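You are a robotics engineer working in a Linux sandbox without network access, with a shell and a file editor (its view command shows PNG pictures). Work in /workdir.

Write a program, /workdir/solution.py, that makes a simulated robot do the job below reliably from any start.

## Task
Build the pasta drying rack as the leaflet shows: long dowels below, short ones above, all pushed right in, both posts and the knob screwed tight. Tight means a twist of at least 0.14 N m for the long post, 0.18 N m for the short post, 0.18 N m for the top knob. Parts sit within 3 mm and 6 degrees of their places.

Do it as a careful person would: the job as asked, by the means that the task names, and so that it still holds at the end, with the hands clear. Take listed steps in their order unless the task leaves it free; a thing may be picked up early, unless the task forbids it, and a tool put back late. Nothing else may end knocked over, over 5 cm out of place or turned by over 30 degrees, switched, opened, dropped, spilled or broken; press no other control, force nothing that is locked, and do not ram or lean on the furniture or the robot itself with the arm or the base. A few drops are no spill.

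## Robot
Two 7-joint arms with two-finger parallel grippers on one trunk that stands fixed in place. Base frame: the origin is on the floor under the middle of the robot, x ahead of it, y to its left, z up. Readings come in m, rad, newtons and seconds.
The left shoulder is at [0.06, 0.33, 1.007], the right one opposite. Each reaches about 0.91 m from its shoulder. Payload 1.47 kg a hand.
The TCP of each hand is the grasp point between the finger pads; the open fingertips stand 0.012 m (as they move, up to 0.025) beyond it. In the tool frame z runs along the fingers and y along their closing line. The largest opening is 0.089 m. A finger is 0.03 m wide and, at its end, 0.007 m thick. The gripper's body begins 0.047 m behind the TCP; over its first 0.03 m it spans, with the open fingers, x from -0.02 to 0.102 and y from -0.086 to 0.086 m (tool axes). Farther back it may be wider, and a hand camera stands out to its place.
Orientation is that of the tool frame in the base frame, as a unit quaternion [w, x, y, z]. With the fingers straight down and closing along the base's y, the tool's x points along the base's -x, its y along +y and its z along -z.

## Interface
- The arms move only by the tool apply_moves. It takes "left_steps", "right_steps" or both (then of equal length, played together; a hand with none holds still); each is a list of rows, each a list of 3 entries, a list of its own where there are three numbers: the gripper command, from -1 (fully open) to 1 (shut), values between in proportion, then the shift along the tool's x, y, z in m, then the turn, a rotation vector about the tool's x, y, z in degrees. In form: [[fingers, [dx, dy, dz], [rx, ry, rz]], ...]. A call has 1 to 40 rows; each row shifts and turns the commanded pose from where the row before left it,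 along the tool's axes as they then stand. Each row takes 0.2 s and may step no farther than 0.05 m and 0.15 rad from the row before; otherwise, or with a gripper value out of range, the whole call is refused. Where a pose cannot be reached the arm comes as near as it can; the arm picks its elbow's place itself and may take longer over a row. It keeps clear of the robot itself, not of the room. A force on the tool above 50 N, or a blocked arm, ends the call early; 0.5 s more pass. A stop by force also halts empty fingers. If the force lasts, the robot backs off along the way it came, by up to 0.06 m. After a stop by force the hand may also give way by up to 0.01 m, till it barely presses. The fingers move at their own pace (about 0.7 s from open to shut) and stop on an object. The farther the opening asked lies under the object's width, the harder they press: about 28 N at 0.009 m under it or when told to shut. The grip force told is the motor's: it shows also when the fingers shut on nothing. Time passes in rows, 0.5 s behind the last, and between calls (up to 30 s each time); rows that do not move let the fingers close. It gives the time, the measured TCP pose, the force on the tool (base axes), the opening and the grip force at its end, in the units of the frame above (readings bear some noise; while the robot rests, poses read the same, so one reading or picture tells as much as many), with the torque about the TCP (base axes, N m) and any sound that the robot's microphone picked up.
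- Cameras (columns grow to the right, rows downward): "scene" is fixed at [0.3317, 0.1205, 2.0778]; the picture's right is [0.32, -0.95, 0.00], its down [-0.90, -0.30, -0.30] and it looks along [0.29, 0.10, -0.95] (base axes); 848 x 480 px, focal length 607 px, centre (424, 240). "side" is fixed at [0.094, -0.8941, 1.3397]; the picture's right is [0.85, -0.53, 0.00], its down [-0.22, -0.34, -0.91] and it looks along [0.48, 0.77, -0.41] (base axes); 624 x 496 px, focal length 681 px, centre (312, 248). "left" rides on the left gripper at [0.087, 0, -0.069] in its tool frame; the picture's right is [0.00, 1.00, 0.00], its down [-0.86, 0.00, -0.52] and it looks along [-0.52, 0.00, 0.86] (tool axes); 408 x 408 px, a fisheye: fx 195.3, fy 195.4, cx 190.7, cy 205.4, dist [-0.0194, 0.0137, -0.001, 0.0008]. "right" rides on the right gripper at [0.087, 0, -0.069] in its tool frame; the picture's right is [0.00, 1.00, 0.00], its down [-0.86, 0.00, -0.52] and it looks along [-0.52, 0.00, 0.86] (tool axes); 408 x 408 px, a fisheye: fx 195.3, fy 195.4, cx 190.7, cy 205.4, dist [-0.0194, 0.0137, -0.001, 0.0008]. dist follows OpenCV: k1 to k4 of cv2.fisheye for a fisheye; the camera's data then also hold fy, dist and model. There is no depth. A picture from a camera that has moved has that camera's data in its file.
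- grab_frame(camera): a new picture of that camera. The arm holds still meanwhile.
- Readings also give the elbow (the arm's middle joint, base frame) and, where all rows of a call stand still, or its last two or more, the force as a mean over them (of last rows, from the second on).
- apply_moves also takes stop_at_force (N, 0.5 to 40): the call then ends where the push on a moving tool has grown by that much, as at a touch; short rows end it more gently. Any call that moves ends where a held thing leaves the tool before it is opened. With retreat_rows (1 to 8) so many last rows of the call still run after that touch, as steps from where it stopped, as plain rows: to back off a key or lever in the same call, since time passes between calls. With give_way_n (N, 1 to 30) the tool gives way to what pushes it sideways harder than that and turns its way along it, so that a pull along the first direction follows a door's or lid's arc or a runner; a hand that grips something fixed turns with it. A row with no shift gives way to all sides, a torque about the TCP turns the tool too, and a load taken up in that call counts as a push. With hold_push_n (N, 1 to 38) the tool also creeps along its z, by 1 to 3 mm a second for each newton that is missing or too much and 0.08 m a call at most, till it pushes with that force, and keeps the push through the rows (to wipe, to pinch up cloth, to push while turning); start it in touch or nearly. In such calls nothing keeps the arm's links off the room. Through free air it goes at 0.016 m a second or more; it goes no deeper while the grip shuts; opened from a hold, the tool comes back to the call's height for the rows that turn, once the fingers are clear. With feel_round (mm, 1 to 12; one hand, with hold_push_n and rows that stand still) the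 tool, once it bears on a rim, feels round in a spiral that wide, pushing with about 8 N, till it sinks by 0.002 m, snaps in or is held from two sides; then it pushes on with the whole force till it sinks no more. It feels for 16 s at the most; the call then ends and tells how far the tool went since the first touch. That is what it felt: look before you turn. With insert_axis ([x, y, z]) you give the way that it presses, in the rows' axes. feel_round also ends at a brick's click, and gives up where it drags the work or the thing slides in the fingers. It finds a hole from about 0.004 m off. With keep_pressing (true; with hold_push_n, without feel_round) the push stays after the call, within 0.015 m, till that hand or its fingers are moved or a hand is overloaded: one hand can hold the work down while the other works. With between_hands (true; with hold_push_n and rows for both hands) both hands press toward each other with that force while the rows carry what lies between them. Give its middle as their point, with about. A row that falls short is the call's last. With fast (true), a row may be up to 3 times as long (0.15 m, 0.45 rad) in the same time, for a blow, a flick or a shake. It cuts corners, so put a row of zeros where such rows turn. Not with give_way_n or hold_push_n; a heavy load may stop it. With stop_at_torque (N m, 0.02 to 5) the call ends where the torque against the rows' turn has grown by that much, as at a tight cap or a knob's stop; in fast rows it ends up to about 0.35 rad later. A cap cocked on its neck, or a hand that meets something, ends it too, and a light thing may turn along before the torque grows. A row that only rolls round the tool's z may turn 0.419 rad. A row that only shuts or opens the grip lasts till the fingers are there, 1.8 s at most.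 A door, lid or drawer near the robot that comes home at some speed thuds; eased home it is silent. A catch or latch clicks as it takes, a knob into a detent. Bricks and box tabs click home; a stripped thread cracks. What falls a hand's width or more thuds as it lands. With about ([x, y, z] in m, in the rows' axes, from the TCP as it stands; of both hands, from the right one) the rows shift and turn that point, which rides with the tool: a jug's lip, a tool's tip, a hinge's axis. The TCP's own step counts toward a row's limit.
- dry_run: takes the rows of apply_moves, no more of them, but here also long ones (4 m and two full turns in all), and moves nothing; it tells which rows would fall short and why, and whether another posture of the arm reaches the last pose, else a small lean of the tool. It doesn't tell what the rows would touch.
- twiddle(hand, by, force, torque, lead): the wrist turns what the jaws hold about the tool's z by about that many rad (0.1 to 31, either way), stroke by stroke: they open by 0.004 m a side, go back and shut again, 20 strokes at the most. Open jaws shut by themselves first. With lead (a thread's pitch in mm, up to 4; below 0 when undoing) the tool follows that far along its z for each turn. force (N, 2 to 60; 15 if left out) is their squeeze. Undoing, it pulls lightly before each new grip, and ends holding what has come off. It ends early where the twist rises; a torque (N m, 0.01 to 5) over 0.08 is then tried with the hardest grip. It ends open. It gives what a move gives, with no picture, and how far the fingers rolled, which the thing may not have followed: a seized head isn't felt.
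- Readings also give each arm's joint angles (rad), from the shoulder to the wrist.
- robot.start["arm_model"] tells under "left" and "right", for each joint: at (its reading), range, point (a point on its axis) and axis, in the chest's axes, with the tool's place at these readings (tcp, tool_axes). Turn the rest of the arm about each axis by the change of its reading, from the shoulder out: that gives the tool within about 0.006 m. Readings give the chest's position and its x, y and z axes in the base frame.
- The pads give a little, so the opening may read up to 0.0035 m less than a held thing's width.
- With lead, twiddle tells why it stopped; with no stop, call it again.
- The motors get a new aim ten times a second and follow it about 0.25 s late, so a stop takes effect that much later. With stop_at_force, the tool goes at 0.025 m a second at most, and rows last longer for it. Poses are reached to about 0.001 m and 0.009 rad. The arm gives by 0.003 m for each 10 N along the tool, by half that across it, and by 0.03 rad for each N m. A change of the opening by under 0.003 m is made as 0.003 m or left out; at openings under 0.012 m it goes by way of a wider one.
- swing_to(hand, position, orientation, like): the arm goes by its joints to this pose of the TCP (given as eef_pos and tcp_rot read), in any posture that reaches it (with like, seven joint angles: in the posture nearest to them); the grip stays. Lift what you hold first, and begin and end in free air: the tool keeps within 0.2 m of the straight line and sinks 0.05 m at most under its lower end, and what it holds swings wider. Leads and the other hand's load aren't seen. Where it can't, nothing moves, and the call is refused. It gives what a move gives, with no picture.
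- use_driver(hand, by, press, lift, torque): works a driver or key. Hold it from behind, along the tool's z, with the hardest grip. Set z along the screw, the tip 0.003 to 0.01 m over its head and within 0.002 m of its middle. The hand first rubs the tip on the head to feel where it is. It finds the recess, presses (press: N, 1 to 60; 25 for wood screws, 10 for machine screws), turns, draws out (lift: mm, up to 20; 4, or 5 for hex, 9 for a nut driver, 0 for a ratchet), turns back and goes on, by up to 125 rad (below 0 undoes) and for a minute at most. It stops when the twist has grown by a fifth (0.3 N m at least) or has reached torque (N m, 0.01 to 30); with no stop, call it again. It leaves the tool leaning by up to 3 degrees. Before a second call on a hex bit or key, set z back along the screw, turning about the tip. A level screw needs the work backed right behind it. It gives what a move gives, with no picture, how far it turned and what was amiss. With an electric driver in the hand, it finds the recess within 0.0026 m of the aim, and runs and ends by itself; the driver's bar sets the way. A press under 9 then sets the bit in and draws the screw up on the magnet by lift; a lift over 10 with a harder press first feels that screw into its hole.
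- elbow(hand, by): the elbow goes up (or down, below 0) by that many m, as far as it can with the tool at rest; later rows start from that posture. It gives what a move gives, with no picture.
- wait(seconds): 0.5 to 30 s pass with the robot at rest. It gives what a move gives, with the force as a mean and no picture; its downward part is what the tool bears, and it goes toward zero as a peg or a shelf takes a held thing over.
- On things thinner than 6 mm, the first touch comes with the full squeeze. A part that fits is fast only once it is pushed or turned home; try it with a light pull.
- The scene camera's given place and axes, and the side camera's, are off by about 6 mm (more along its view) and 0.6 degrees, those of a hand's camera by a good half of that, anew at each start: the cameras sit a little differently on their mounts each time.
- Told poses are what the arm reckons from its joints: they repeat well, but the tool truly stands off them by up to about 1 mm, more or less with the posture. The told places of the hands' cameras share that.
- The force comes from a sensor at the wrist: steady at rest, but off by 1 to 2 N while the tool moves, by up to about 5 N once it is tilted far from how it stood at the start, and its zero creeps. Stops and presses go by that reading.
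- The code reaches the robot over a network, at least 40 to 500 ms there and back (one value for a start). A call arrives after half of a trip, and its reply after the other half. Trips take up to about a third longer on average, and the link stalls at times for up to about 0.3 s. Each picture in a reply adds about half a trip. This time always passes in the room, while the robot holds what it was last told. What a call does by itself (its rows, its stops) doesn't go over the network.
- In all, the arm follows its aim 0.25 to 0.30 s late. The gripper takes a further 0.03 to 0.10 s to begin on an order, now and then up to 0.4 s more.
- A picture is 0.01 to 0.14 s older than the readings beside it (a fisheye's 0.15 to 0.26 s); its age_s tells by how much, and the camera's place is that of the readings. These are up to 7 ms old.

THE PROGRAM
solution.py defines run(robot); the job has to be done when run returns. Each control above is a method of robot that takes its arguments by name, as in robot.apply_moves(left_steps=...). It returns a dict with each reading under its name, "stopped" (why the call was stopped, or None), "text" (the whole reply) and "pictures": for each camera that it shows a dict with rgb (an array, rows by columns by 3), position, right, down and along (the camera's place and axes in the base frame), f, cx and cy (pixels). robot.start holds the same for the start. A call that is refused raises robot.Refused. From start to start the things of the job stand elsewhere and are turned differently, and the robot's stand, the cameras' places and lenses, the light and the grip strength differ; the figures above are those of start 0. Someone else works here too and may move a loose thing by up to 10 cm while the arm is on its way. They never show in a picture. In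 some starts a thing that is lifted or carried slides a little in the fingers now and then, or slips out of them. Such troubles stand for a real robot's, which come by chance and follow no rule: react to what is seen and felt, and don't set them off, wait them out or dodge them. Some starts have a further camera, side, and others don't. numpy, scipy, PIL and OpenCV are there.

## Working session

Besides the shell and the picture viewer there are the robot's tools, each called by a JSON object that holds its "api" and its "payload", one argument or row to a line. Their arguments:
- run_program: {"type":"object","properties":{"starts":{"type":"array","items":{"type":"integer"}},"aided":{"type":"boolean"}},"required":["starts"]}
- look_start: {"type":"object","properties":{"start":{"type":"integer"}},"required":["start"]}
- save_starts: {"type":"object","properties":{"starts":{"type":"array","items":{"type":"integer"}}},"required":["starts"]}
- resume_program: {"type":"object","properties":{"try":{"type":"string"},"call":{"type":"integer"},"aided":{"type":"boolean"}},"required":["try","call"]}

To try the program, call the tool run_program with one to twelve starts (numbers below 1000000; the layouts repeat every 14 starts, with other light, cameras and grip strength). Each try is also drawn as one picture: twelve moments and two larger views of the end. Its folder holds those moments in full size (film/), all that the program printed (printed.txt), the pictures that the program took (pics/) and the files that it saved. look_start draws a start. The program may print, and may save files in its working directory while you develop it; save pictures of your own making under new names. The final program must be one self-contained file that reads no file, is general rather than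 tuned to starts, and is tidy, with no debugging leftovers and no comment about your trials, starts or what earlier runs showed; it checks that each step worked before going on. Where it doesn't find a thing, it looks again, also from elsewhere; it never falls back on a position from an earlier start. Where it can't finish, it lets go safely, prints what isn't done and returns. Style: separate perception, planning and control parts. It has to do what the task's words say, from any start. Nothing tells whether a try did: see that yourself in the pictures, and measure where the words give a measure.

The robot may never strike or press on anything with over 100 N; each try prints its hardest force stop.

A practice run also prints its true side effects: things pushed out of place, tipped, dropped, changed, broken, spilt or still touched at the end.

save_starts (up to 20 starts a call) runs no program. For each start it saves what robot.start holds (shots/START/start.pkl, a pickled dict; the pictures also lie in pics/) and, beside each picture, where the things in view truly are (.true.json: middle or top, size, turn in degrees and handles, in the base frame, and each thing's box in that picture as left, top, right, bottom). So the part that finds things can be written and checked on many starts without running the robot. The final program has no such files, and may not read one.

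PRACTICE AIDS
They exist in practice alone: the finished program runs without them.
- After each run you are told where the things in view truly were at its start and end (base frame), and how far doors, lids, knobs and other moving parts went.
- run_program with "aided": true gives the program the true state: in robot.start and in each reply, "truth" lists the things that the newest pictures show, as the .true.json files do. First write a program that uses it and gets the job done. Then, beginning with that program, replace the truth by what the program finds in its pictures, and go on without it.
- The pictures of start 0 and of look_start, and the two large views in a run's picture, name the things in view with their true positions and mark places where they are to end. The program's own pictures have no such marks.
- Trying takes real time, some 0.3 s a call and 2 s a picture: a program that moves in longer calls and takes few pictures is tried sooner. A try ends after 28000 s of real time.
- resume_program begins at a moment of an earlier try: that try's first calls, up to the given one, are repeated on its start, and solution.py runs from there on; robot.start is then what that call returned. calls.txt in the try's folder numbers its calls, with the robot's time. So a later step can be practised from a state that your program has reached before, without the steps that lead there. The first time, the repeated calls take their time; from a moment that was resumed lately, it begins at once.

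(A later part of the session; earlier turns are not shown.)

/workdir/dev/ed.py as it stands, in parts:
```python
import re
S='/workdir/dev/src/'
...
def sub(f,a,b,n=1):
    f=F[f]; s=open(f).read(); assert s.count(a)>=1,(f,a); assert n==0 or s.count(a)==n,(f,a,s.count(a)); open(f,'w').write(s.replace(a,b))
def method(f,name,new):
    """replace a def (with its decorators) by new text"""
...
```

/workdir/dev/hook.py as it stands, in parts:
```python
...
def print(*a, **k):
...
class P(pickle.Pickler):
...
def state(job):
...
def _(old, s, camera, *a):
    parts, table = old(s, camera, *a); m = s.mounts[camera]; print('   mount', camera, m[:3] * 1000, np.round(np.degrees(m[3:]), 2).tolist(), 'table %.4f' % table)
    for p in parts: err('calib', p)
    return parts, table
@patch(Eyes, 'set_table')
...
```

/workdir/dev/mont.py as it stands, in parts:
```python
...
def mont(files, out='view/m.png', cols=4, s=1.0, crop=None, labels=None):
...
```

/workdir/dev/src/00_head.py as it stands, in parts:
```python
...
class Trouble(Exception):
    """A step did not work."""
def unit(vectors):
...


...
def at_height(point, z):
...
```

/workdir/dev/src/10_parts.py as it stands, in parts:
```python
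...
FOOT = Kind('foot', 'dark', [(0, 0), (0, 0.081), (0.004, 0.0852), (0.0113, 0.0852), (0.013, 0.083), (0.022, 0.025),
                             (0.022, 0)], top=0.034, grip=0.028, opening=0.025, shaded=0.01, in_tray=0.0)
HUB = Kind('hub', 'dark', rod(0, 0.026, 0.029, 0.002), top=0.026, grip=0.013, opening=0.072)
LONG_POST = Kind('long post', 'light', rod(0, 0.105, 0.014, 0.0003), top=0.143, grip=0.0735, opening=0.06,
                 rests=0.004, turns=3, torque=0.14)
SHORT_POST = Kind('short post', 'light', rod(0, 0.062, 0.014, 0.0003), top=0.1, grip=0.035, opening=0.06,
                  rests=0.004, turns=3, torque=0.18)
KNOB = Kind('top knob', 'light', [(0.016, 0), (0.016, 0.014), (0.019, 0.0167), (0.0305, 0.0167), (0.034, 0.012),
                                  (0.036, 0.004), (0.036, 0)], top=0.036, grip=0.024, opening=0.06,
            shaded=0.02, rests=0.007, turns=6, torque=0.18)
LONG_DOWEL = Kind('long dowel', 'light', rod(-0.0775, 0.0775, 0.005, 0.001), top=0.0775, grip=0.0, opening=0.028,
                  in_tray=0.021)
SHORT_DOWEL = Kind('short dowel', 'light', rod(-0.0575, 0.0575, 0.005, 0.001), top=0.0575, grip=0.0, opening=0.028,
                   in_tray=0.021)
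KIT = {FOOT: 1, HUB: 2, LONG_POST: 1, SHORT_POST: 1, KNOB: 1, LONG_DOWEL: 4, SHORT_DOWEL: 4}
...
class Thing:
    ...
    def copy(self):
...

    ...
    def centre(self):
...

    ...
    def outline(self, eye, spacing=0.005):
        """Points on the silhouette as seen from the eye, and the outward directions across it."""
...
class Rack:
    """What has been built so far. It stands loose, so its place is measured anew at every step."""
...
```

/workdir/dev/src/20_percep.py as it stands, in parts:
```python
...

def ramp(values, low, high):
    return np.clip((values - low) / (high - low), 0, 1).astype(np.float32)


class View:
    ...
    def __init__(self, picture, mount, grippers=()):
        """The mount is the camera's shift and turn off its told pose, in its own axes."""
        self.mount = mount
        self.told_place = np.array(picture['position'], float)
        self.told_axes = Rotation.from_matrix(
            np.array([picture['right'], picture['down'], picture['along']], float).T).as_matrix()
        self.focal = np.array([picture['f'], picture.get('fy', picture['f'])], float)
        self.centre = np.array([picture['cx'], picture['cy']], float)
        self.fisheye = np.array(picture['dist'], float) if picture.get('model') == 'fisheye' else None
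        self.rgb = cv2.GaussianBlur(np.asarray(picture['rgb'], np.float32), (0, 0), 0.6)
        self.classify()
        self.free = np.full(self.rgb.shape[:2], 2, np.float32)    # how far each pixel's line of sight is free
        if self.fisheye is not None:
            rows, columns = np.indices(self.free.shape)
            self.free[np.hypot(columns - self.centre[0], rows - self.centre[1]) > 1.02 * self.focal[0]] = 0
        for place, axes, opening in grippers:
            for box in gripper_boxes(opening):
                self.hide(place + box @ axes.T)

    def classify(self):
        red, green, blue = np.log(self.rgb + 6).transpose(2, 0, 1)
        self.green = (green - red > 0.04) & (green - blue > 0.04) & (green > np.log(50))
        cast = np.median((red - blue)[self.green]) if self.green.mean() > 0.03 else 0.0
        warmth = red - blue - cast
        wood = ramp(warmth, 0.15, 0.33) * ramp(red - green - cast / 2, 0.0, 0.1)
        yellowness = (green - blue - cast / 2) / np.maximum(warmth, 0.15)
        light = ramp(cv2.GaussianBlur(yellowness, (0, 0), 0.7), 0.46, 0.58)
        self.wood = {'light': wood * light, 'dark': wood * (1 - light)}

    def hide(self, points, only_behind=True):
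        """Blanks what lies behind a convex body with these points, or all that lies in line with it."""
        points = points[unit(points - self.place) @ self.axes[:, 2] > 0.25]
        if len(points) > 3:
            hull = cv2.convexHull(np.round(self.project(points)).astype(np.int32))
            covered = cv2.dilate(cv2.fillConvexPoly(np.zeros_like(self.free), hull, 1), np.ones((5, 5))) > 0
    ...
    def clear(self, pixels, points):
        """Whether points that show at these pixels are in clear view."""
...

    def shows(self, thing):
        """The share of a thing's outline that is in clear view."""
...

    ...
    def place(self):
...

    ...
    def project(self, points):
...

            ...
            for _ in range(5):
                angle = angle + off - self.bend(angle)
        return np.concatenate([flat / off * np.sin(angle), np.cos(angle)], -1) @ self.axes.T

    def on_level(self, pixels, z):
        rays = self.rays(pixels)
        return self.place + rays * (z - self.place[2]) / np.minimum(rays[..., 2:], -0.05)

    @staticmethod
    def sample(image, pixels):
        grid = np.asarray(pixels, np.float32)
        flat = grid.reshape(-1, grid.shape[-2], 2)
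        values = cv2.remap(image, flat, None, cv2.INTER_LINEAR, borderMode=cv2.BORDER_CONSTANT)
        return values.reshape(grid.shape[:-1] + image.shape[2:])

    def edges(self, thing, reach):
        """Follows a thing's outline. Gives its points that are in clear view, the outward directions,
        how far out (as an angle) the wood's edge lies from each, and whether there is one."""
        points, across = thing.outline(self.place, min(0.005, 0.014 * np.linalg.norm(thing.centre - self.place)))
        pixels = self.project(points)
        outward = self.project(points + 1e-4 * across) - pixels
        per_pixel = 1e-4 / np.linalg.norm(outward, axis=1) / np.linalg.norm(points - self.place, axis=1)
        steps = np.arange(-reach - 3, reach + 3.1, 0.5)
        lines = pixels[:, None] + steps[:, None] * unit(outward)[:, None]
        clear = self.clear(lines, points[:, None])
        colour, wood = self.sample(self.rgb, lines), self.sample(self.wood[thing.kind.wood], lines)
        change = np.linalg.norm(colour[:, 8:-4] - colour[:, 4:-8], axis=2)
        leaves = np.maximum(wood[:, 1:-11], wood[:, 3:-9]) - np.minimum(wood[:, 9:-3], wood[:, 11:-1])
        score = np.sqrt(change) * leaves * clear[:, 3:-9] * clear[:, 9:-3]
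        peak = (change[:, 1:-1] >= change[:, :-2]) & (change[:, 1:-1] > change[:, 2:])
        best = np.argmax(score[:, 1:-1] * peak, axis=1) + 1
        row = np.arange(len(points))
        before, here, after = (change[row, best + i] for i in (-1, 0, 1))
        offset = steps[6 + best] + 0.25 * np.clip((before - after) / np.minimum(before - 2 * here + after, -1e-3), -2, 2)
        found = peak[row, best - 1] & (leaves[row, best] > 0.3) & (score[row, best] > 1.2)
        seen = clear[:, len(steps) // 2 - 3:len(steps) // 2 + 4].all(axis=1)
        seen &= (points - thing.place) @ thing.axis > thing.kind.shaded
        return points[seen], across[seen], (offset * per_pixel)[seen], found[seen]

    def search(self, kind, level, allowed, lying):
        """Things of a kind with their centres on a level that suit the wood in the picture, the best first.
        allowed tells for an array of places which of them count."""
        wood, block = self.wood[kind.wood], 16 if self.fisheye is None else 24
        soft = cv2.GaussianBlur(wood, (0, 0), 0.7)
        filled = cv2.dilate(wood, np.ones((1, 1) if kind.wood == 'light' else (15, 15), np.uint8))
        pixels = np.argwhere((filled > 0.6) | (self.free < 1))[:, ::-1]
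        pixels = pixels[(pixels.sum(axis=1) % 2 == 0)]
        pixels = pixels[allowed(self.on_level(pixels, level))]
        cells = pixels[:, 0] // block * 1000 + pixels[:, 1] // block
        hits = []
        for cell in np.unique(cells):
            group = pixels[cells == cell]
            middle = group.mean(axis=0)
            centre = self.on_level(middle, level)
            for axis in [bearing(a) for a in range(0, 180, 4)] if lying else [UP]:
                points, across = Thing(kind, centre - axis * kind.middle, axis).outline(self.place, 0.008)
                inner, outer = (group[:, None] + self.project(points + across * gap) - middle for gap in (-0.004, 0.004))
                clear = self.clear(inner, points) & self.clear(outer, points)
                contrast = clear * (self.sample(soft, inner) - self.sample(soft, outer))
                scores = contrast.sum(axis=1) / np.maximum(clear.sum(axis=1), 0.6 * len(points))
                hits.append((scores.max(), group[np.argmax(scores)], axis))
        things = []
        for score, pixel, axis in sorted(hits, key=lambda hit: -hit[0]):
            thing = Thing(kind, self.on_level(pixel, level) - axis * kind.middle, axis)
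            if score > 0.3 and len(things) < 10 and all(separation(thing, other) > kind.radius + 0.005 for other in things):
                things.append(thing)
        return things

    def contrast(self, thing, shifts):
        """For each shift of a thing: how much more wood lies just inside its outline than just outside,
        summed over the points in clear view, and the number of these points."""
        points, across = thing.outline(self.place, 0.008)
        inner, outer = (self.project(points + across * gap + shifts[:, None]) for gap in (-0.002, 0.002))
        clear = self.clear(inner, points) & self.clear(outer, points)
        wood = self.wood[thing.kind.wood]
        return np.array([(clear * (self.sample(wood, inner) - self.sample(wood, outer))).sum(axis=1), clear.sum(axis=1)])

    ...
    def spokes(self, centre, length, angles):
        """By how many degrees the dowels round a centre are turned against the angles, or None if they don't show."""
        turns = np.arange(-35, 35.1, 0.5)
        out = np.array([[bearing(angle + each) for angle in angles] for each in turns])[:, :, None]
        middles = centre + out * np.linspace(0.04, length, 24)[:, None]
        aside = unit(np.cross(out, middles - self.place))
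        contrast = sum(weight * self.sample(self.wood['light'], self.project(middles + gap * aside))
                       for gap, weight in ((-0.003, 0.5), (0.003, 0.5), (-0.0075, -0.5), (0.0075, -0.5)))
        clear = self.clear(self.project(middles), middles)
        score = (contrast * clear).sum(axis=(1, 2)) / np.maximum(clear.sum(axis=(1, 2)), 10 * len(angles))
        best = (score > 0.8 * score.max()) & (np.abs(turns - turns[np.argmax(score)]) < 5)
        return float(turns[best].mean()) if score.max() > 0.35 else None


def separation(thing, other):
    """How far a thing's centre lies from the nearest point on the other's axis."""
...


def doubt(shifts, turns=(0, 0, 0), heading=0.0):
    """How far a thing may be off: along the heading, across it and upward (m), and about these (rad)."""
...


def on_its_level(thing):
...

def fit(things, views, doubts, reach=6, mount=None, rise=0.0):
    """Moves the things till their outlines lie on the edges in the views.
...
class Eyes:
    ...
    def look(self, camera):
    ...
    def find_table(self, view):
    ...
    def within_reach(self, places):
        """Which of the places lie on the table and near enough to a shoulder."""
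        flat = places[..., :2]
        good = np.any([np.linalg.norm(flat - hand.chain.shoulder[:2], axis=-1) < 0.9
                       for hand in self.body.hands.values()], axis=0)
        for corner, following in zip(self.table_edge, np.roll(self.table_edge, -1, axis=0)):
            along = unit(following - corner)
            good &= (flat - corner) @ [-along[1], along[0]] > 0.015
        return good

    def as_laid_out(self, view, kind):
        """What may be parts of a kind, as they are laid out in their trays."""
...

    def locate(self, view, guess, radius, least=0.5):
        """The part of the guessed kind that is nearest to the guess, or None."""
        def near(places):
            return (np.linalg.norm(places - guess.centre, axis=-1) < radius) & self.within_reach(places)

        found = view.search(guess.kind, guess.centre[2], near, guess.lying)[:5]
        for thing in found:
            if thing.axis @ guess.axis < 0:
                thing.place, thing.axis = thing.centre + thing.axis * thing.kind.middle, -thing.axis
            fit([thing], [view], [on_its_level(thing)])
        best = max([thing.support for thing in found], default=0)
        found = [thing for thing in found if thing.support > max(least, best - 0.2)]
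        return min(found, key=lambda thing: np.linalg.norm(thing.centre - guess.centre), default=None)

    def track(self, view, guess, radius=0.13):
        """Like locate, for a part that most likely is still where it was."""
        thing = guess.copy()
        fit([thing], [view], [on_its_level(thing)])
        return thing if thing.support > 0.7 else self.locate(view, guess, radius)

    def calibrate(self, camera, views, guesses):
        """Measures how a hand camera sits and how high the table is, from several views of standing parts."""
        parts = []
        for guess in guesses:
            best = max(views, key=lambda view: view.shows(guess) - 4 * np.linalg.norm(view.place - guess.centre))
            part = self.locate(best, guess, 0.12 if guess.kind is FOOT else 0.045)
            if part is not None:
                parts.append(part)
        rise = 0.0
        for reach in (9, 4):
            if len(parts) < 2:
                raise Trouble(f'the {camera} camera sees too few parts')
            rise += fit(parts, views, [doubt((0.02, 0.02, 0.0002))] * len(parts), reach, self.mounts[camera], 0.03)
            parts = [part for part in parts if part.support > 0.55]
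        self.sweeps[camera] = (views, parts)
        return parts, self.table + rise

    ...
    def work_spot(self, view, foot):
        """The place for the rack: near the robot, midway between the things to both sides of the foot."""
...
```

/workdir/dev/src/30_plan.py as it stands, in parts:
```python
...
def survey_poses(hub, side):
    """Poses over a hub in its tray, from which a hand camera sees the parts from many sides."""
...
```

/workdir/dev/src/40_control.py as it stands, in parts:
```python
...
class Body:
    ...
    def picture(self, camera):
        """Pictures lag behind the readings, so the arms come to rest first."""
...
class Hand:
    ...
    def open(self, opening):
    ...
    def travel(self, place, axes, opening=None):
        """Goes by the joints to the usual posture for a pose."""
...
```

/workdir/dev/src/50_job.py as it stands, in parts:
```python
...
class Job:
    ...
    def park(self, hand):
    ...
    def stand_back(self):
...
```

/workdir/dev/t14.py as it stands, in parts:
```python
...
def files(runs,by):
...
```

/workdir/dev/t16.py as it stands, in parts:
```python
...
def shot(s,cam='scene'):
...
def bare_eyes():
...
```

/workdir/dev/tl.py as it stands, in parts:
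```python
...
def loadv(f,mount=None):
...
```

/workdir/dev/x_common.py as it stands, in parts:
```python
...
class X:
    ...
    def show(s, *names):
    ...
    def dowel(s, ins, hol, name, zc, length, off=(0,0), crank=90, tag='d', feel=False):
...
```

View /workdir/view/m.png

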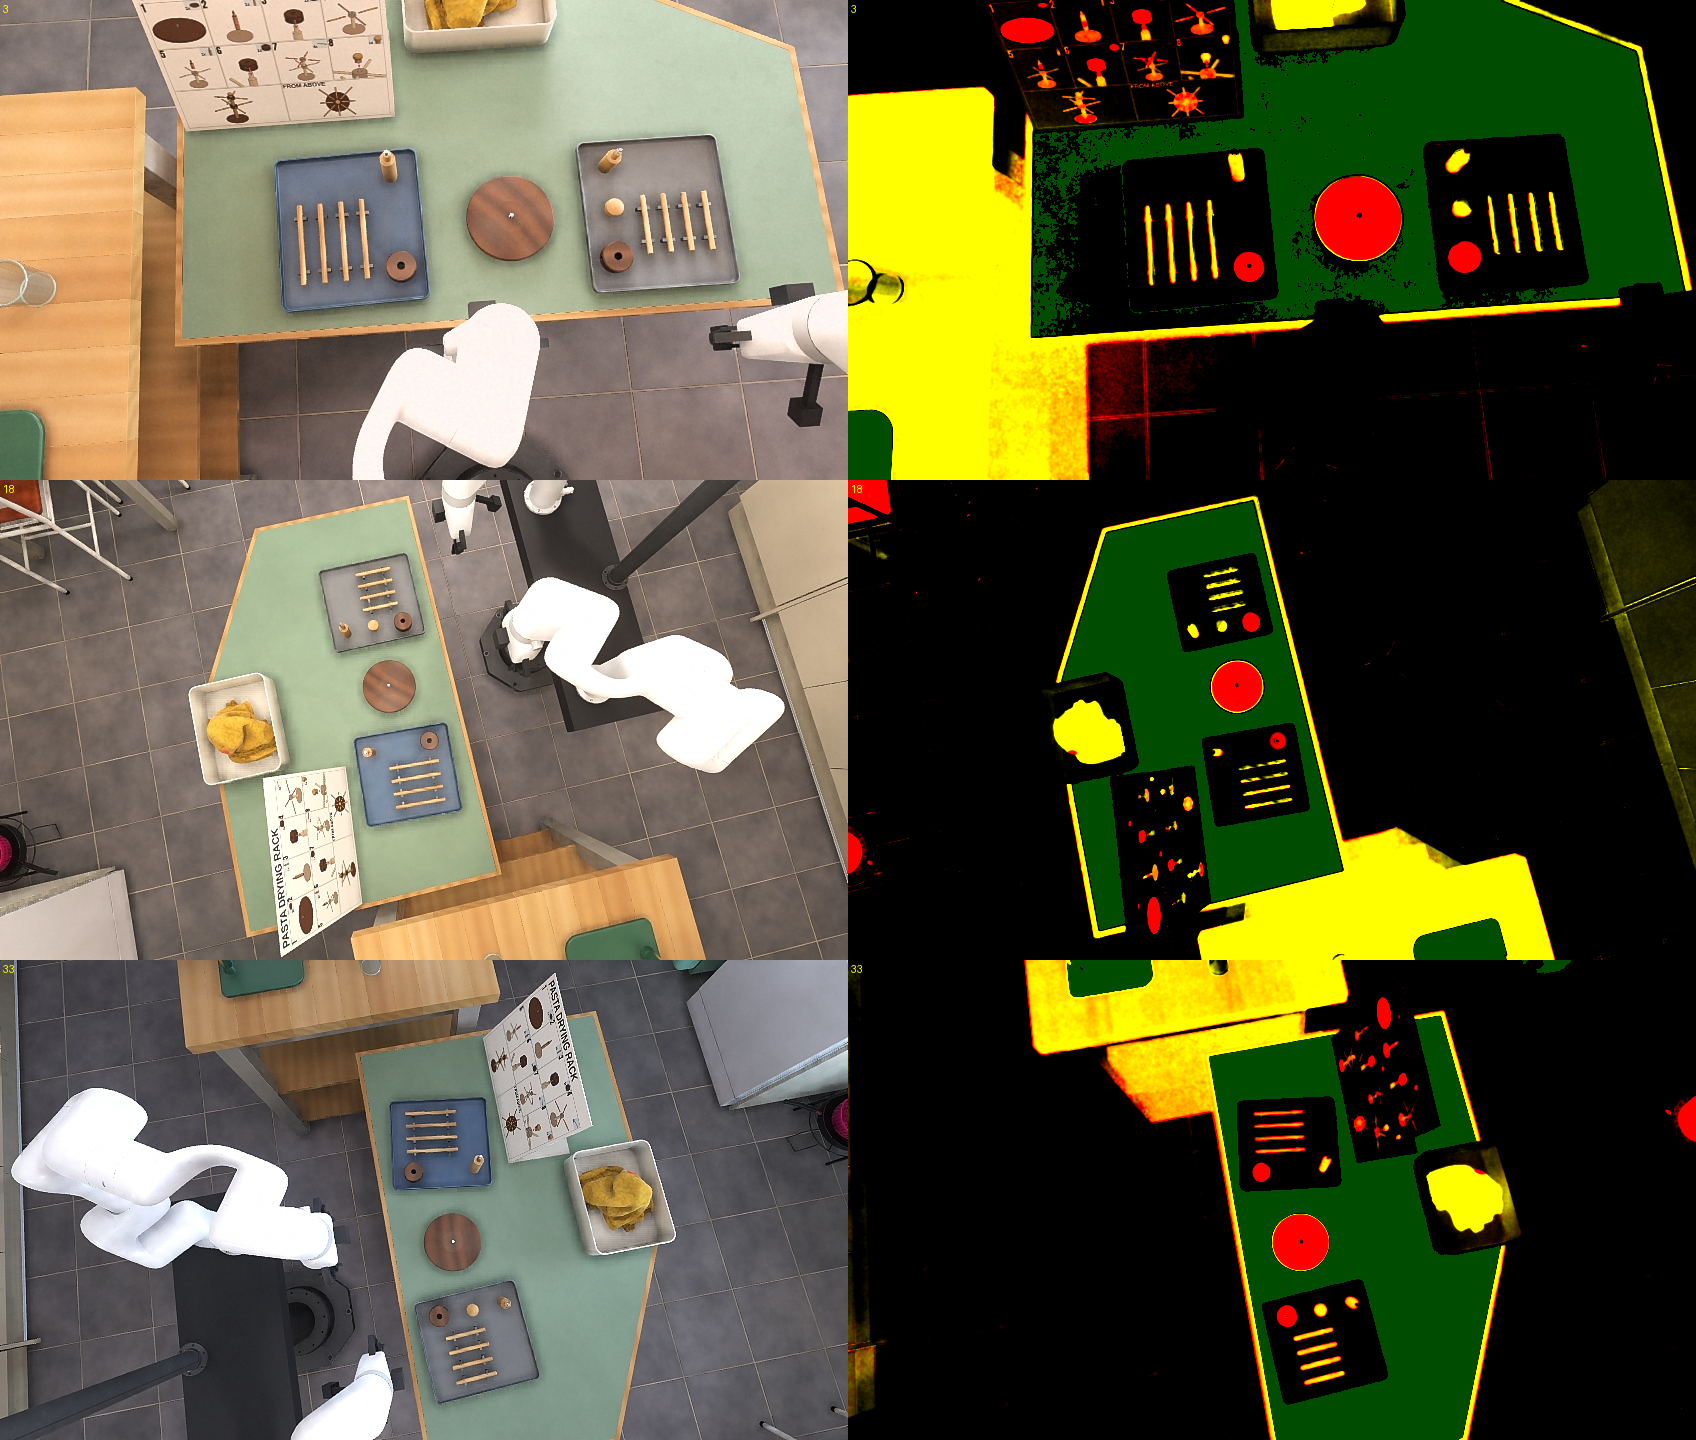

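```bash
cd /workdir; cat > dev/t18.py <<'E'
exec(open('/workdir/dev/t16.py').read())
def feats(v):
    r,g,b=np.log(v.rgb+6).transpose(2,0,1); w=r-b; gg=g-(r+b)/2
    G=cv2.GaussianBlur(gg,(0,0),1.5)
    cand=(G>0.055)&(G<0.25)&(np.abs(w-0.05)<0.25)&(g>np.log(60))
    gt=np.percentile(G[cand],60); t=cand&(np.abs(G-gt)<0.035)
    return np.dstack([w-np.median(w[t]),gg-np.median(gg[t]),r-np.median(g[t])]),t
def samples(v):
    F,t=feats(v); out=[]
    lab=np.zeros(F.shape[:2],np.uint8)
    for th in sorted(v.truth,key=lambda t:-np.linalg.norm(t.centre-v.place)):
        if v.shows(th)<0.5: continue
        p=v.project(th.outline(v.place)[0]); hull=cv2.convexHull(np.round(p).astype(np.int32))
        m=cv2.fillConvexPoly(np.zeros_like(lab),hull,1); lab[cv2.dilate(m,np.ones((5,5)))>0]=9
        m=cv2.erode(m,np.ones((3,3) if v.fisheye is None else (5,5))); lab[m>0]=1 if th.kind.wood=='dark' else 2 if not th.kind.lies else 3
    px=np.argwhere(lab==0)[::7,::-1]; P=v.on_level(px,0.745); ok=(P[:,0]>0.53)&(P[:,0]<0.86)&(np.abs(P[:,1])<0.55)
    lab[px[ok,1],px[ok,0]]=4; lab[v.free<1]=0
    for c in (1,2,3,4):
        f=F[lab==c]
        if len(f): out.append(np.c_[f[np.random.randint(len(f),size=60)],np.full(60,c)])
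    return np.concatenate(out) if out else np.zeros((0,4))
def plot(S):
    col={1:(255,60,60),2:(255,255,0),3:(0,255,255),4:(90,120,90)}; ims=[]
    for j,rng in ((1,(-0.35,0.15)),(2,(-1.2,0.8))):
        im=np.zeros((400,600,3),np.uint8)
        for x in np.arange(-0.6,1.21,0.2): cv2.line(im,(int((x+0.6)/1.8*600),0),(int((x+0.6)/1.8*600),400),(50,50,50) if abs(x)>1e-6 else (140,140,140))
        for y in np.linspace(*rng,11): yy=int((rng[1]-y)/(rng[1]-rng[0])*400); cv2.line(im,(0,yy),(600,yy),(50,50,50) if abs(y)>1e-6 else (140,140,140))
        for s in S[np.random.permutation(len(S))]:
            x=int((s[0]+0.6)/1.8*600); y=int((rng[1]-s[j])/(rng[1]-rng[0])*400)
            if 0<=x<600 and 0<=y<400: im[y,x]=col[int(s[3])]
        ims.append(im)
    return ims
A=np.concatenate([samples(shot(s)) for s in range(74)])
B=[]
for f in list(files(['033','034','035','036'],('spy','watch_rack')))[::6]:
    try: B.append(samples(loadv(f)))
    except Exception as e: pass
print(len(B))
mont(plot(A)+plot(np.concatenate(B)),cols=2,labels=['scene dw/dg','scene dw/dR','hand dw/dg','hand dw/dR'])
E
python dev/t18.py
```

```text
37
```

View /workdir/view/m.png

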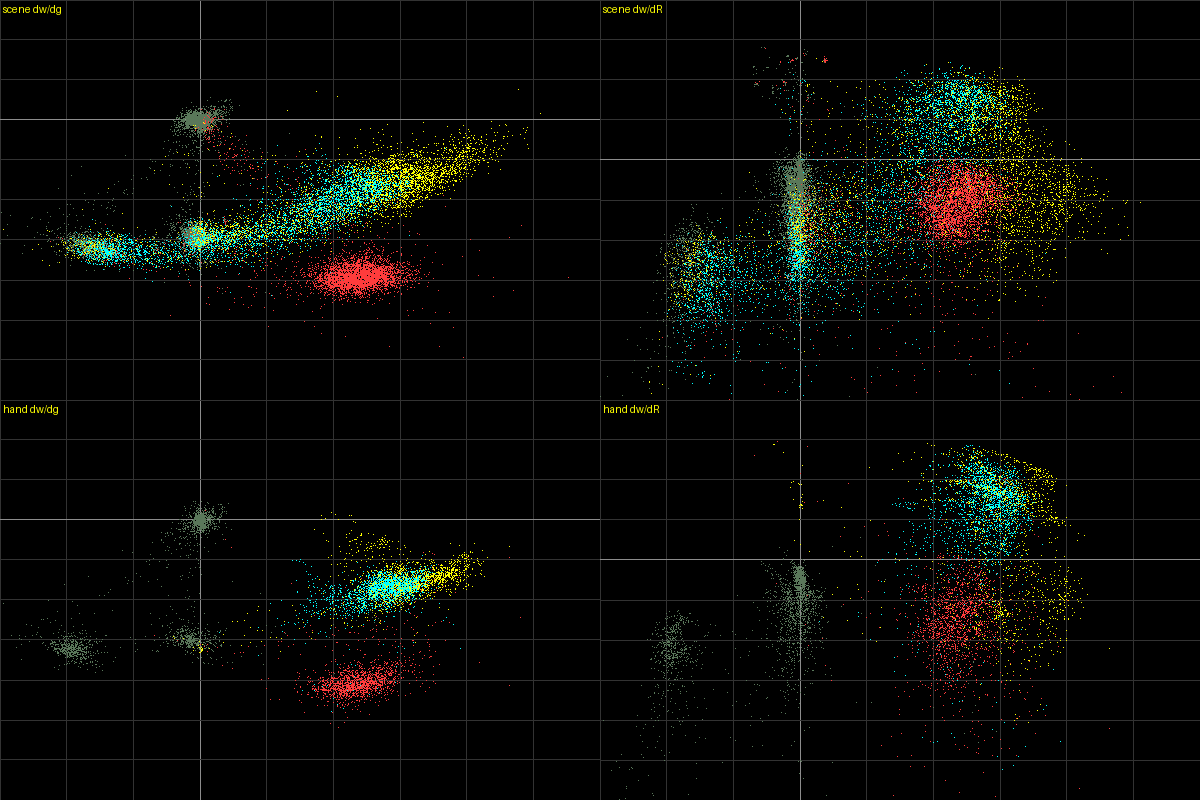

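```bash
cd /workdir; cat > /tmp/e.py <<'E'
exec(open('/workdir/dev/ed.py').read())
method('percep','classify','''
    def classify(self):
        """The colours are first balanced on the green of the table."""
        red, green, blue = np.log(self.rgb + 6).transpose(2, 0, 1)
        warmth, greenness = red - blue, cv2.GaussianBlur(green - (red + blue) / 2, (0, 0), 0.7)
        glaring = ramp(self.rgb[..., 0], 235, 250) * ramp(warmth, 0.06, 0.14)
        table = (greenness > 0.06) & (greenness < 0.25) & (np.abs(warmth - 0.05) < 0.25) & (green > np.log(60))
        if table.mean() > 0.02:
            table &= np.abs(greenness - np.percentile(greenness[table], 60)) < 0.035
            warmth, greenness = warmth - np.median(warmth[table]), greenness - np.median(greenness[table]) + TABLE_GREEN
        self.green = (greenness > 0.09) & (np.abs(warmth) < 0.18) & (green > np.log(50))
        wood = ramp(warmth, 0.13, 0.31) * ramp(warmth / 2 - greenness, 0.0, 0.1)
        light = ramp(greenness - 0.06 * warmth, -0.045, -0.005)
        self.wood = {'light': np.maximum(wood * light, glaring * ramp(warmth, 0.04, 0.12)), 'dark': wood * (1 - light)}
''')
sub('percep',"    def contrast(self, thing, shifts):",'''    def stretch(self, dowel):
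        """Follows the wood along a lying dowel's axis. Gives its middle and its length."""
        along = np.arange(-0.15, 0.15, 0.001)
        middles = dowel.centre + along[:, None] * dowel.axis
        aside = unit(np.cross(dowel.axis, middles - self.place))
        wood = [self.sample(self.wood['light'], self.project(middles + gap * aside))
                for gap in (-0.011, -0.002, 0.0, 0.002, 0.011)]
        ridge = np.max(wood[1:4], axis=0) - np.minimum(wood[0], wood[4])
        gain = (ridge - 0.4 * np.median(ridge[np.abs(along) < 0.05])) * self.clear(self.project(middles), middles)
        total = np.cumsum(np.where(gain < 0, 2 * gain, gain) - 0.01)
        last = np.argmax(total - np.minimum.accumulate(total))
        first = np.argmin(total[:last + 1])
        return (middles[first] + middles[last]) / 2, along[last] - along[first]

    def contrast(self, thing, shifts):''')
sub('percep',"def ramp(values","TABLE_GREEN = 0.15      # by how much the logarithm of its green exceeds that of its red and blue\n\n\ndef ramp(values")
E
python /tmp/e.py; cat > dev/t19.py <<'E'
exec(open('/workdir/dev/t16.py').read())
L={LONG_DOWEL:[],SHORT_DOWEL:[],None:[]}
for s in range(74):
    v=shot(s); e=bare_eyes(); e.find_table(v)
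    foot=e.as_laid_out(v,FOOT)[0]; sh=foot.place-[t for t in v.truth if t.kind is FOOT][0].place
    out=[]
    for c in v.search(SHORT_DOWEL,0.761,e.within_reach,True):
        fit([c],[v],[on_its_level(c)])
        m,l=v.stretch(c)
        T=[t for t in v.truth if t.kind.lies and np.linalg.norm(t.centre+sh-m)<0.016]
        L[T[0].kind if T else None].append((l*1000,c.support,s))
for k,a in L.items():
    a=np.array(a); print(k and k.name,len(a),np.percentile(a[:,0],[0,1,5,50,95,99,100]),np.percentile(a[:,1],[0,1,5,50,95])*100)
    if k: print([ (int(x[2]),int(x[0])) for x in a if abs(x[0]-k.length*1000)>12])
    else: print([ (int(x[2]),int(x[0]),round(x[1],1)) for x in a if x[0]>90])
E
time python dev/t19.py
```

```text
long dowel 415 [145. 150. 151. 156. 160. 161. 161.] [41.7 45.8 50.  87.5 89.6]
[]
short dowel 295 [106. 110. 116. 119. 122. 122. 123.] [ 83.3  83.3  89.6 100.  100. ]
[]
None 18 [ 66.   66.2  66.9  91.  191.5 252.7 268. ] [25.  25.4 26.8 38.5 82.4]
[(4, 164, np.float64(0.8)), (7, 268, np.float64(0.8)), (42, 95, np.float64(0.4)), (42, 93, np.float64(0.4)), (49, 167, np.float64(0.8)), (61, 103, np.float64(0.8)), (61, 91, np.float64(0.4)), (61, 127, np.float64(0.4)), (61, 91, np.float64(0.3)), (64, 178, np.float64(0.8))]
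real	1m49.365s
user	1m50.875s
sys	0m0.242s
```

```bash
cd /workdir; cat > dev/t20.py <<'E'
exec(open('/workdir/dev/t16.py').read())
R=collections.defaultdict(list)
for f in files(['033','034','035','036'],('spy',)):
    try: v=loadv(f)
    except Exception as e: continue
    side=v.camera; tcp=np.array(v.state[side+'_eef_pos'])
    T=[t for t in v.truth if t.kind.lies and t.place[2]<0.78 and np.linalg.norm((t.place-tcp)[:2])<0.03]
    if not T: continue
    t=min(T,key=lambda t:np.linalg.norm((t.place-tcp)[:2])); c=t.copy(); fit([c],[v],[on_its_level(c)]); m,l=v.stretch(c)
    R[(t.kind.name,tcp[2]>0.88)].append((l*1000,(m-t.centre)@t.axis*1000,c.support*100))
for k,a in R.items(): a=np.array(a); print(k,len(a),np.percentile(a,[0,5,50,95,100],axis=0).T.tolist().__repr__()[:0],np.percentile(a,[0,5,50,95,100],axis=0).T)
for s in (4,7,49,61,64):
    v=shot(s); e=bare_eyes(); e.find_table(v); print(s,e.table_edge.round(2).tolist())
    for c in v.search(SHORT_DOWEL,0.761,e.within_reach,True):
        if not any(t.kind.lies and np.linalg.norm(t.centre-c.centre)<0.05 for t in v.truth): print('   ',c.centre*1000)
E
time python dev/t20.py
```

```text
('short dowel', np.True_) 13  [[119.  119.  120.  121.  121. ]
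 [ -1.4  -1.4  -0.8   0.2   0.4]
 [100.  100.  100.  100.  100. ]]
('short dowel', np.False_) 13  [[ 98.   98.  100.  120.  120. ]
 [ -1.1  -1.1   8.9  10.   10.1]
 [ 91.9  94.9 100.  100.  100. ]]
('long dowel', np.True_) 8  [[141.  142.1 146.5 156.3 157. ]
 [ -0.9  -0.7   3.7   6.    6.1]
 [ 98.1  98.2  99.1 100.  100. ]]
('long dowel', np.False_) 8  [[115.  115.  117.5 120.  120. ]
 [ 18.3  18.3  19.3  20.5  20.6]
 [ 97.4  97.9  98.7 100.  100. ]]
4 [[0.8700000047683716, -0.4399999976158142], [1.1799999475479126, 0.019999999552965164], [1.1100000143051147, 0.3499999940395355], [0.9399999976158142, 0.8100000023841858], [0.5600000023841858, 0.8100000023841858], [0.5199999809265137, 0.7599999904632568], [0.5299999713897705, -0.44999998807907104]]
    [749.3 514.  761. ]
    [ 850.1 -429.3  761. ]
7 [[0.9700000286102295, -0.6399999856948853], [1.2200000286102295, -0.27000001072883606], [1.2599999904632568, -0.18000000715255737], [0.9300000071525574, 0.6299999952316284], [0.6299999952316284, 0.6399999856948853], [0.5199999809265137, 0.4699999988079071], [0.5099999904632568, -0.6299999952316284], [0.5199999809265137, -0.6299999952316284]]
    [ 836.8 -620.5  761. ]
    [768.8 276.6 761. ]
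49 [[1.0199999809265137, -0.6299999952316284], [1.1699999570846558, -0.33000001311302185], [1.2200000286102295, -0.17000000178813934], [1.1699999570846558, 0.17000000178813934], [0.9200000166893005, 0.6200000047683716], [0.5099999904632568, 0.6200000047683716], [0.5099999904632568, -0.4399999976158142], [0.5600000023841858, -0.6100000143051147], [0.5899999737739563, -0.6299999952316284]]
    [ 607.7 -616.7  761. ]
61 [[1.2899999618530273, 0.8399999737739563], [0.5299999713897705, 0.8399999737739563], [0.5299999713897705, 0.8399999737739563], [0.5199999809265137, -0.3499999940395355], [0.5799999833106995, -0.4099999964237213], [0.9800000190734863, -0.4099999964237213], [1.0299999713897705, -0.4099999964237213], [1.2799999713897705, 0.07000000029802322], [1.2999999523162842, 0.4399999976158142], [1.2999999523162842, 0.8399999737739563]]
    [828.7 440.4 761. ]
    [840.3 428.5 761. ]
64 [[0.9300000071525574, -0.49000000953674316], [1.2100000381469727, -0.03999999910593033], [0.9900000095367432, 0.7599999904632568], [0.5400000214576721, 0.7699999809265137], [0.5099999904632568, 0.7200000286102295], [0.5, -0.49000000953674316]]
    [ 898.  -478.2  761. ]
    [703.7 527.7 761. ]
real	0m9.751s
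user	0m9.770s
sys	0m0.200s
```

```bash
cd /workdir; cat > /tmp/e.py <<'E'
exec(open('/workdir/dev/ed.py').read())
sub('percep','''        """Follows the wood along a lying dowel's axis. Gives its middle and its length."""''','''        """Follows the wood along a lying dowel's axis. Gives its middle, its length, and whether both ends show."""''')
sub('percep','''        gain = (ridge - 0.4 * np.median(ridge[np.abs(along) < 0.05])) * self.clear(self.project(middles), middles)
''','''        clear = self.clear(self.project(middles), middles)
        gain = (ridge - 0.4 * np.percentile(ridge[np.abs(along) < 0.05], 70)) * clear
''')
sub('percep','''        return (middles[first] + middles[last]) / 2, along[last] - along[first]
''','''        whole = clear[max(first - 6, 0)] and clear[min(last + 6, len(along) - 1)]
        return (middles[first] + middles[last]) / 2, along[last] - along[first], whole
''')
sub('percep',"len(things) < 10 and","len(things) < 16 and")
sub('percep',"@ [-along[1], along[0]] > 0.015","@ [-along[1], along[0]] > 0.025")
method('percep','as_laid_out','''
    @staticmethod
    def confirmed(view, guesses, least=0.5):
        """Fits guesses to the picture. Gives those that it bears out, each once; a dowel must have its length."""
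        things = []
        for thing in guesses:
            fit([thing], [view], [on_its_level(thing)])
            if thing.kind.lies:
                middle, length, whole = view.stretch(thing)
                if length > thing.kind.length + 0.015 or (whole and length < thing.kind.length - 0.015):
                    continue
                if whole:
                    thing.place = middle
                    fit([thing], [view], [on_its_level(thing)])
            if thing.support > least and all(separation(thing, other) > thing.kind.radius for other in things):
                things.append(thing)
        return things

    def as_laid_out(self, view, kind):
        """What seem to be parts of a kind, as they are laid out in their trays, the likeliest first."""
        level = self.table + kind.in_tray + kind.middle
        return self.confirmed(view, view.search(kind, level, self.within_reach, kind.lies))
''')
E
python /tmp/e.py; cat > dev/t21.py <<'E'
exec(open('/workdir/dev/t16.py').read())
a,b=int(sys.argv[1]),int(sys.argv[2])
for s in range(a,b):
    v=shot(s); e=bare_eyes(); e.find_table(v); out=[]
    sh=None
    for kind,count in KIT.items():
        F=e.as_laid_out(v,kind); T=[t for t in v.truth if t.kind is kind]
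        if sh is None: sh=F[0].place-T[0].place if F else 0
        ok=[any(np.linalg.norm(t.centre+sh-f.centre)<0.018 for t in T) for f in F]
        if sum(ok[:count])<count: out.append((kind.name,[(int(o),int(f.support*100)) for o,f in zip(ok,F)][:5]))
    if out: print(s,out)
E
(python dev/t21.py 0 37 > /tmp/a.txt & python dev/t21.py 37 74 > /tmp/b.txt; wait); cat /tmp/a.txt /tmp/b.txt
```

```text
12 [('hub', [(1, 95)]), ('short dowel', [(1, 95), (1, 100), (1, 95)])]
23 [('hub', [(1, 90)]), ('long post', [(0, 58), (0, 52)]), ('long dowel', [])]
24 [('short post', [(0, 100), (1, 94), (0, 67)]), ('top knob', [(0, 100), (1, 100), (0, 92), (0, 84)])]
27 [('long post', [(0, 71), (1, 87), (0, 87)]), ('long dowel', [(1, 100), (1, 98), (1, 100)])]
28 [('long post', [(0, 79), (1, 92), (0, 73)]), ('top knob', [(0, 74), (1, 100), (0, 84)])]
33 [('short post', [(0, 90), (1, 96), (0, 77)])]
35 [('short post', [(0, 88), (1, 90), (0, 71), (0, 62)])]
41 [('long post', [(0, 82), (0, 88), (1, 98), (0, 57)]), ('top knob', [(0, 100), (1, 100), (0, 92)])]
52 [('long post', [(0, 82), (1, 90), (0, 100), (0, 50)]), ('top knob', [(0, 100), (1, 100), (0, 80)])]
55 [('long post', [(0, 85), (0, 100), (1, 93), (0, 60)])]
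56 [('long dowel', [])]
61 [('hub', [(1, 84)]), ('long dowel', [])]
66 [('hub', [(1, 80)])]
70 [('long post', [(0, 74), (1, 100), (0, 74), (0, 68)]), ('short post', [(0, 86), (1, 84), (0, 100), (0, 75)]), ('top knob', [(0, 64), (1, 100), (0, 92), (0, 72)])]
```

```bash
cd /workdir; cat > /tmp/e.py <<'E'
exec(open('/workdir/dev/ed.py').read())
method('percep','locate','''
    def locate(self, view, guess, radius, least=0.5):
        """The part of the guessed kind that is nearest to the guess, or None."""
        found = view.search(guess.kind, guess.centre[2], self.near(guess.centre, radius), guess.lying)[:5]
        found = self.confirmed(view, found, least)
        best = max([thing.support for thing in found], default=0)
        return min((thing for thing in found if thing.support > best - 0.2),
                   key=lambda thing: np.linalg.norm(thing.centre - guess.centre), default=None)
''')
method('percep','track','''
    def track(self, view, guess, radius=0.13):
        """Like locate, for a part that most likely is still where it was."""
        found = self.confirmed(view, [guess.copy()], 0.7)
        return found[0] if found else self.locate(view, guess, radius)

    def uprights(self, views, table, allowed):
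        """The posts and the knob, where they stand in their trays. From above they look alike, so all views count."""
        found, parts = [], []
        for kind in (LONG_POST, SHORT_POST, KNOB):
            for view in views:
                for thing in view.search(kind, table + kind.in_tray + kind.middle, allowed, False)[:1]:
                    fit([thing], views, [on_its_level(thing)])
                    found.append(thing)
        for thing in sorted(found, key=lambda each: -each.support):
            if thing.support > 0.65 and all(thing.kind is not part.kind and separation(thing, part) > 0.02
                                            for part in parts):
                parts.append(thing)
        return parts
''')
method('percep','calibrate','''
    def calibrate(self, camera, views, foot, hub):
        """Measures how a hand camera sits and how high the table is, from several views of the parts round a hub.
        Gives these parts and the height."""
        def adjust(parts, reach):
            if not parts:
                raise Trouble(f'the {camera} camera sees no parts')
            return fit(parts, views, [doubt((0.02, 0.02, 0.0002))] * len(parts), reach, self.mounts[camera], 0.03)

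        def closest(guess):
            return max(views, key=lambda view: view.shows(guess) - 4 * np.linalg.norm(view.place - guess.centre))

        parts = [self.locate(closest(guess), guess, 0.12) for guess in (foot, hub)]
        parts = [part for part in parts if part is not None]
        table = self.table + adjust(parts, 9)
        parts = [part for part in parts if part.support > 0.55] + self.uprights(views, table, self.near(hub.place, 0.3))
        table += adjust(parts, 4)
        self.sweeps[camera] = (views, parts)
        return [part.copy() for part in parts], table
''')
sub('percep','''    @staticmethod
    def confirmed(''','''    def near(self, centre, radius):
        """A test for places that are within reach and near a centre."""
        return lambda places: (np.linalg.norm((places - centre)[..., :2], axis=-1) < radius) & self.within_reach(places)

    @staticmethod
    def confirmed(''')
sub('percep',"        return [part.copy() for part in parts], table","        return parts, table")
E
python /tmp/e.py; cat > dev/t22.py <<'E'
exec(open('/workdir/dev/t16.py').read())
for d in sorted(glob.glob('/workdir/runs/03[0-9]_start*'))[int(sys.argv[1])::2]:
    try:
        scene=loadv(d+'/v001.pkl',np.zeros(6))
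        if scene.camera!='scene': continue
    except Exception as ex: continue
    e=bare_eyes(); e.find_table(scene); foot=e.as_laid_out(scene,FOOT)[0]; hubs=sorted(e.as_laid_out(scene,HUB)[:2],key=lambda h:h.place[1])
    out=[]; t0=time.time()
    for cam,hub,ns in (('right',hubs[0],range(2,8)),('left',hubs[1],range(8,14))):
        views=[loadv(d+f'/v{n:03d}.pkl',e.mounts[cam]) for n in ns]
        parts,table=e.calibrate(cam,views,foot,hub); T=[t for v in views for t in v.truth]
        out.append('%.1f '%(table*1000)+' '.join('%s %.2f/%.1f'%(p.kind.name[:7],p.support,min([np.linalg.norm((t.place-p.place)[:2])*1000 for t in T if t.kind is p.kind],default=99)) for p in parts))
    print(d[14:],' | '.join(out),'%.0fs'%(time.time()-t0))
E
(python dev/t22.py 0 > /tmp/a.txt & python dev/t22.py 1 > /tmp/b.txt; wait); cat /tmp/a.txt /tmp/b.txt
```

```text
030_start13 741.0 foot 1.00/0.7 hub 0.88/0.7 top kno 1.00/0.8 short p 0.86/0.8 | 739.2 foot 0.99/1.1 hub 0.90/1.8 long po 0.92/1.7 4s
032_start12 740.2 foot 1.00/1.5 hub 0.90/0.9 top kno 1.00/1.0 short p 0.92/0.9 | 739.2 foot 1.00/0.4 hub 0.88/0.1 long po 0.91/0.5 4s
036_start12 740.5 foot 1.00/1.7 hub 0.91/1.1 top kno 1.00/1.1 short p 0.89/0.6 | 739.1 foot 1.00/0.2 hub 0.89/0.1 long po 0.92/0.6 4s
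032_start7 738.7 foot 1.00/2.1 hub 0.87/1.1 top kno 0.99/2.1 short p 0.82/2.4 | 738.9 foot 0.95/0.8 hub 0.86/1.7 long po 0.84/1.4 4s
036_start1 741.9 foot 1.00/1.7 hub 0.90/0.9 top kno 1.00/0.9 short p 0.89/1.2 | 738.7 foot 0.99/1.2 hub 0.89/0.4 long po 0.90/0.9 4s
036_start3 739.4 foot 0.95/2.1 hub 0.87/1.1 top kno 0.99/1.1 short p 0.82/1.1 | 739.8 foot 0.84/1.1 hub 0.85/0.9 long po 0.86/0.8 4s
```

```bash
cd /workdir; cat > /tmp/e.py <<'E'
exec(open('/workdir/dev/ed.py').read())
method('job','take_stock','''
    def take_stock(self):
        """The scene camera shows where to look; each hand's camera then looks at one tray from many sides."""
        eyes = self.eyes
        self.stand_back()
        scene = eyes.look('scene')
        eyes.find_table(scene)
        feet, hubs = eyes.as_laid_out(scene, FOOT), eyes.as_laid_out(scene, HUB)[:2]
        if not feet or len(hubs) < 2:
            raise Trouble('the foot and the hubs are not in view')
        heights, shifts, seen = [], [], []
        for side, hub in zip((-1, 1), sorted(hubs, key=lambda each: each.place[1])):
            hand, views = self.hands[side], []
            for pose in survey_poses(hub, side):
                hand.travel(*pose, opening=0.004)
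                views.append(eyes.look(hand.side))
            self.park(hand)
            parts, table = eyes.calibrate(hand.side, views, feet[0], hub)
            heights.append(table)
            shifts += [part.place - guess.place for part in parts for guess in (feet[0], hub) if guess.kind is part.kind]
            seen += sorted(parts, key=lambda part: -part.support)
        eyes.table = np.mean(heights)
        eyes.mounts['scene'][:3] += at_height(np.median(shifts, axis=0), 0) @ scene.told_axes
        self.rack = Rack(eyes.as_laid_out(scene, FOOT)[0])
        self.spot = eyes.work_spot(scene, self.rack.parts[0])
        self.loose = [part for part in seen if part.kind is not FOOT]
        for kind in (LONG_DOWEL, SHORT_DOWEL):
            self.loose += eyes.as_laid_out(scene, kind)[:KIT[kind]]
''')
E
python /tmp/e.py; cat > /tmp/t.py <<'E'
exec(open('/workdir/dev/t16.py').read())
_fit=fit; rec=[]
def fit(th,*a,**k):
    r=_fit(th,*a,**k)
    if sys._getframe(1).f_code.co_name=='uprights': rec.append(th[0].copy()); rec[-1].support=th[0].support
    return r
for d in ['030_start13','032_start7','036_start1','036_start3']:
    d='/workdir/runs/'+d; scene=loadv(d+'/v001.pkl',np.zeros(6))
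    e=bare_eyes(); e.find_table(scene); foot=e.as_laid_out(scene,FOOT)[0]; hubs=sorted(e.as_laid_out(scene,HUB)[:2],key=lambda h:h.place[1])
    for cam,hub,ns in (('right',hubs[0],range(2,8)),('left',hubs[1],range(8,14))):
        views=[loadv(d+f'/v{n:03d}.pkl',e.mounts[cam]) for n in ns]; rec.clear()
        parts,table=e.calibrate(cam,views,foot,hub); T=[t for v in views for t in v.truth]
        R=collections.defaultdict(list)
        for p in rec:
            t=min(T,key=lambda t:separation(p,t)); R[(p.kind.name,t.kind.name)].append(int(p.support*100))
        print(cam,{f'{a[:7]}@{b[:7]}':v for (a,b),v in R.items()})
E
python /tmp/t.py
```

```text
right {'long po@short p': [57, 57, 57, 57], 'long po@top kno': [26, 25], 'short p@short p': [85, 85, 85, 84], 'short p@top kno': [20, 31], 'top kno@top kno': [100, 100, 100, 100, 100, 100]}
left {'long po@long po': [90, 90, 90, 90, 91, 90], 'short p@long po': [77, 77, 77, 77, 77, 77], 'top kno@long po': [30, 30, 30, 13, 30, 23]}
right {'long po@short p': [56, 56, 57, 56], 'long po@top kno': [28, 7], 'short p@short p': [82, 82, 81, 81, 82], 'short p@top kno': [32], 'top kno@top kno': [98, 98, 98, 98, 98, 98]}
left {'long po@long po': [85, 85, 85, 85, 85], 'short p@long po': [72, 72, 72, 72, 72], 'short p@long do': [15], 'top kno@long po': [36, 34, 31, 33, 20], 'top kno@long do': [25]}
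right {'long po@short p': [60, 60, 60, 60, 60], 'long po@top kno': [11], 'short p@short p': [87, 87, 87, 88, 88], 'short p@top kno': [21], 'top kno@top kno': [100, 100, 100, 100, 100], 'top kno@short p': [31]}
left {'long po@long po': [91, 91, 90, 91, 91, 91], 'short p@long po': [77, 76, 76, 76, 76, 76], 'top kno@long po': [30, 33, 30, 29, 28, 23]}
right {'long po@short p': [53, 53, 53, 53, 53], 'long po@top kno': [13], 'short p@short p': [81, 82, 82, 82, 81], 'short p@top kno': [33], 'top kno@top kno': [99, 99, 99, 99, 99], 'top kno@short p': [24]}
left {'long po@long po': [85, 86, 85, 85, 86], 'long po@long do': [13], 'short p@long po': [75, 75, 75, 75, 75, 75], 'top kno@long po': [34, 34, 33, 18, 33, 22]}
```

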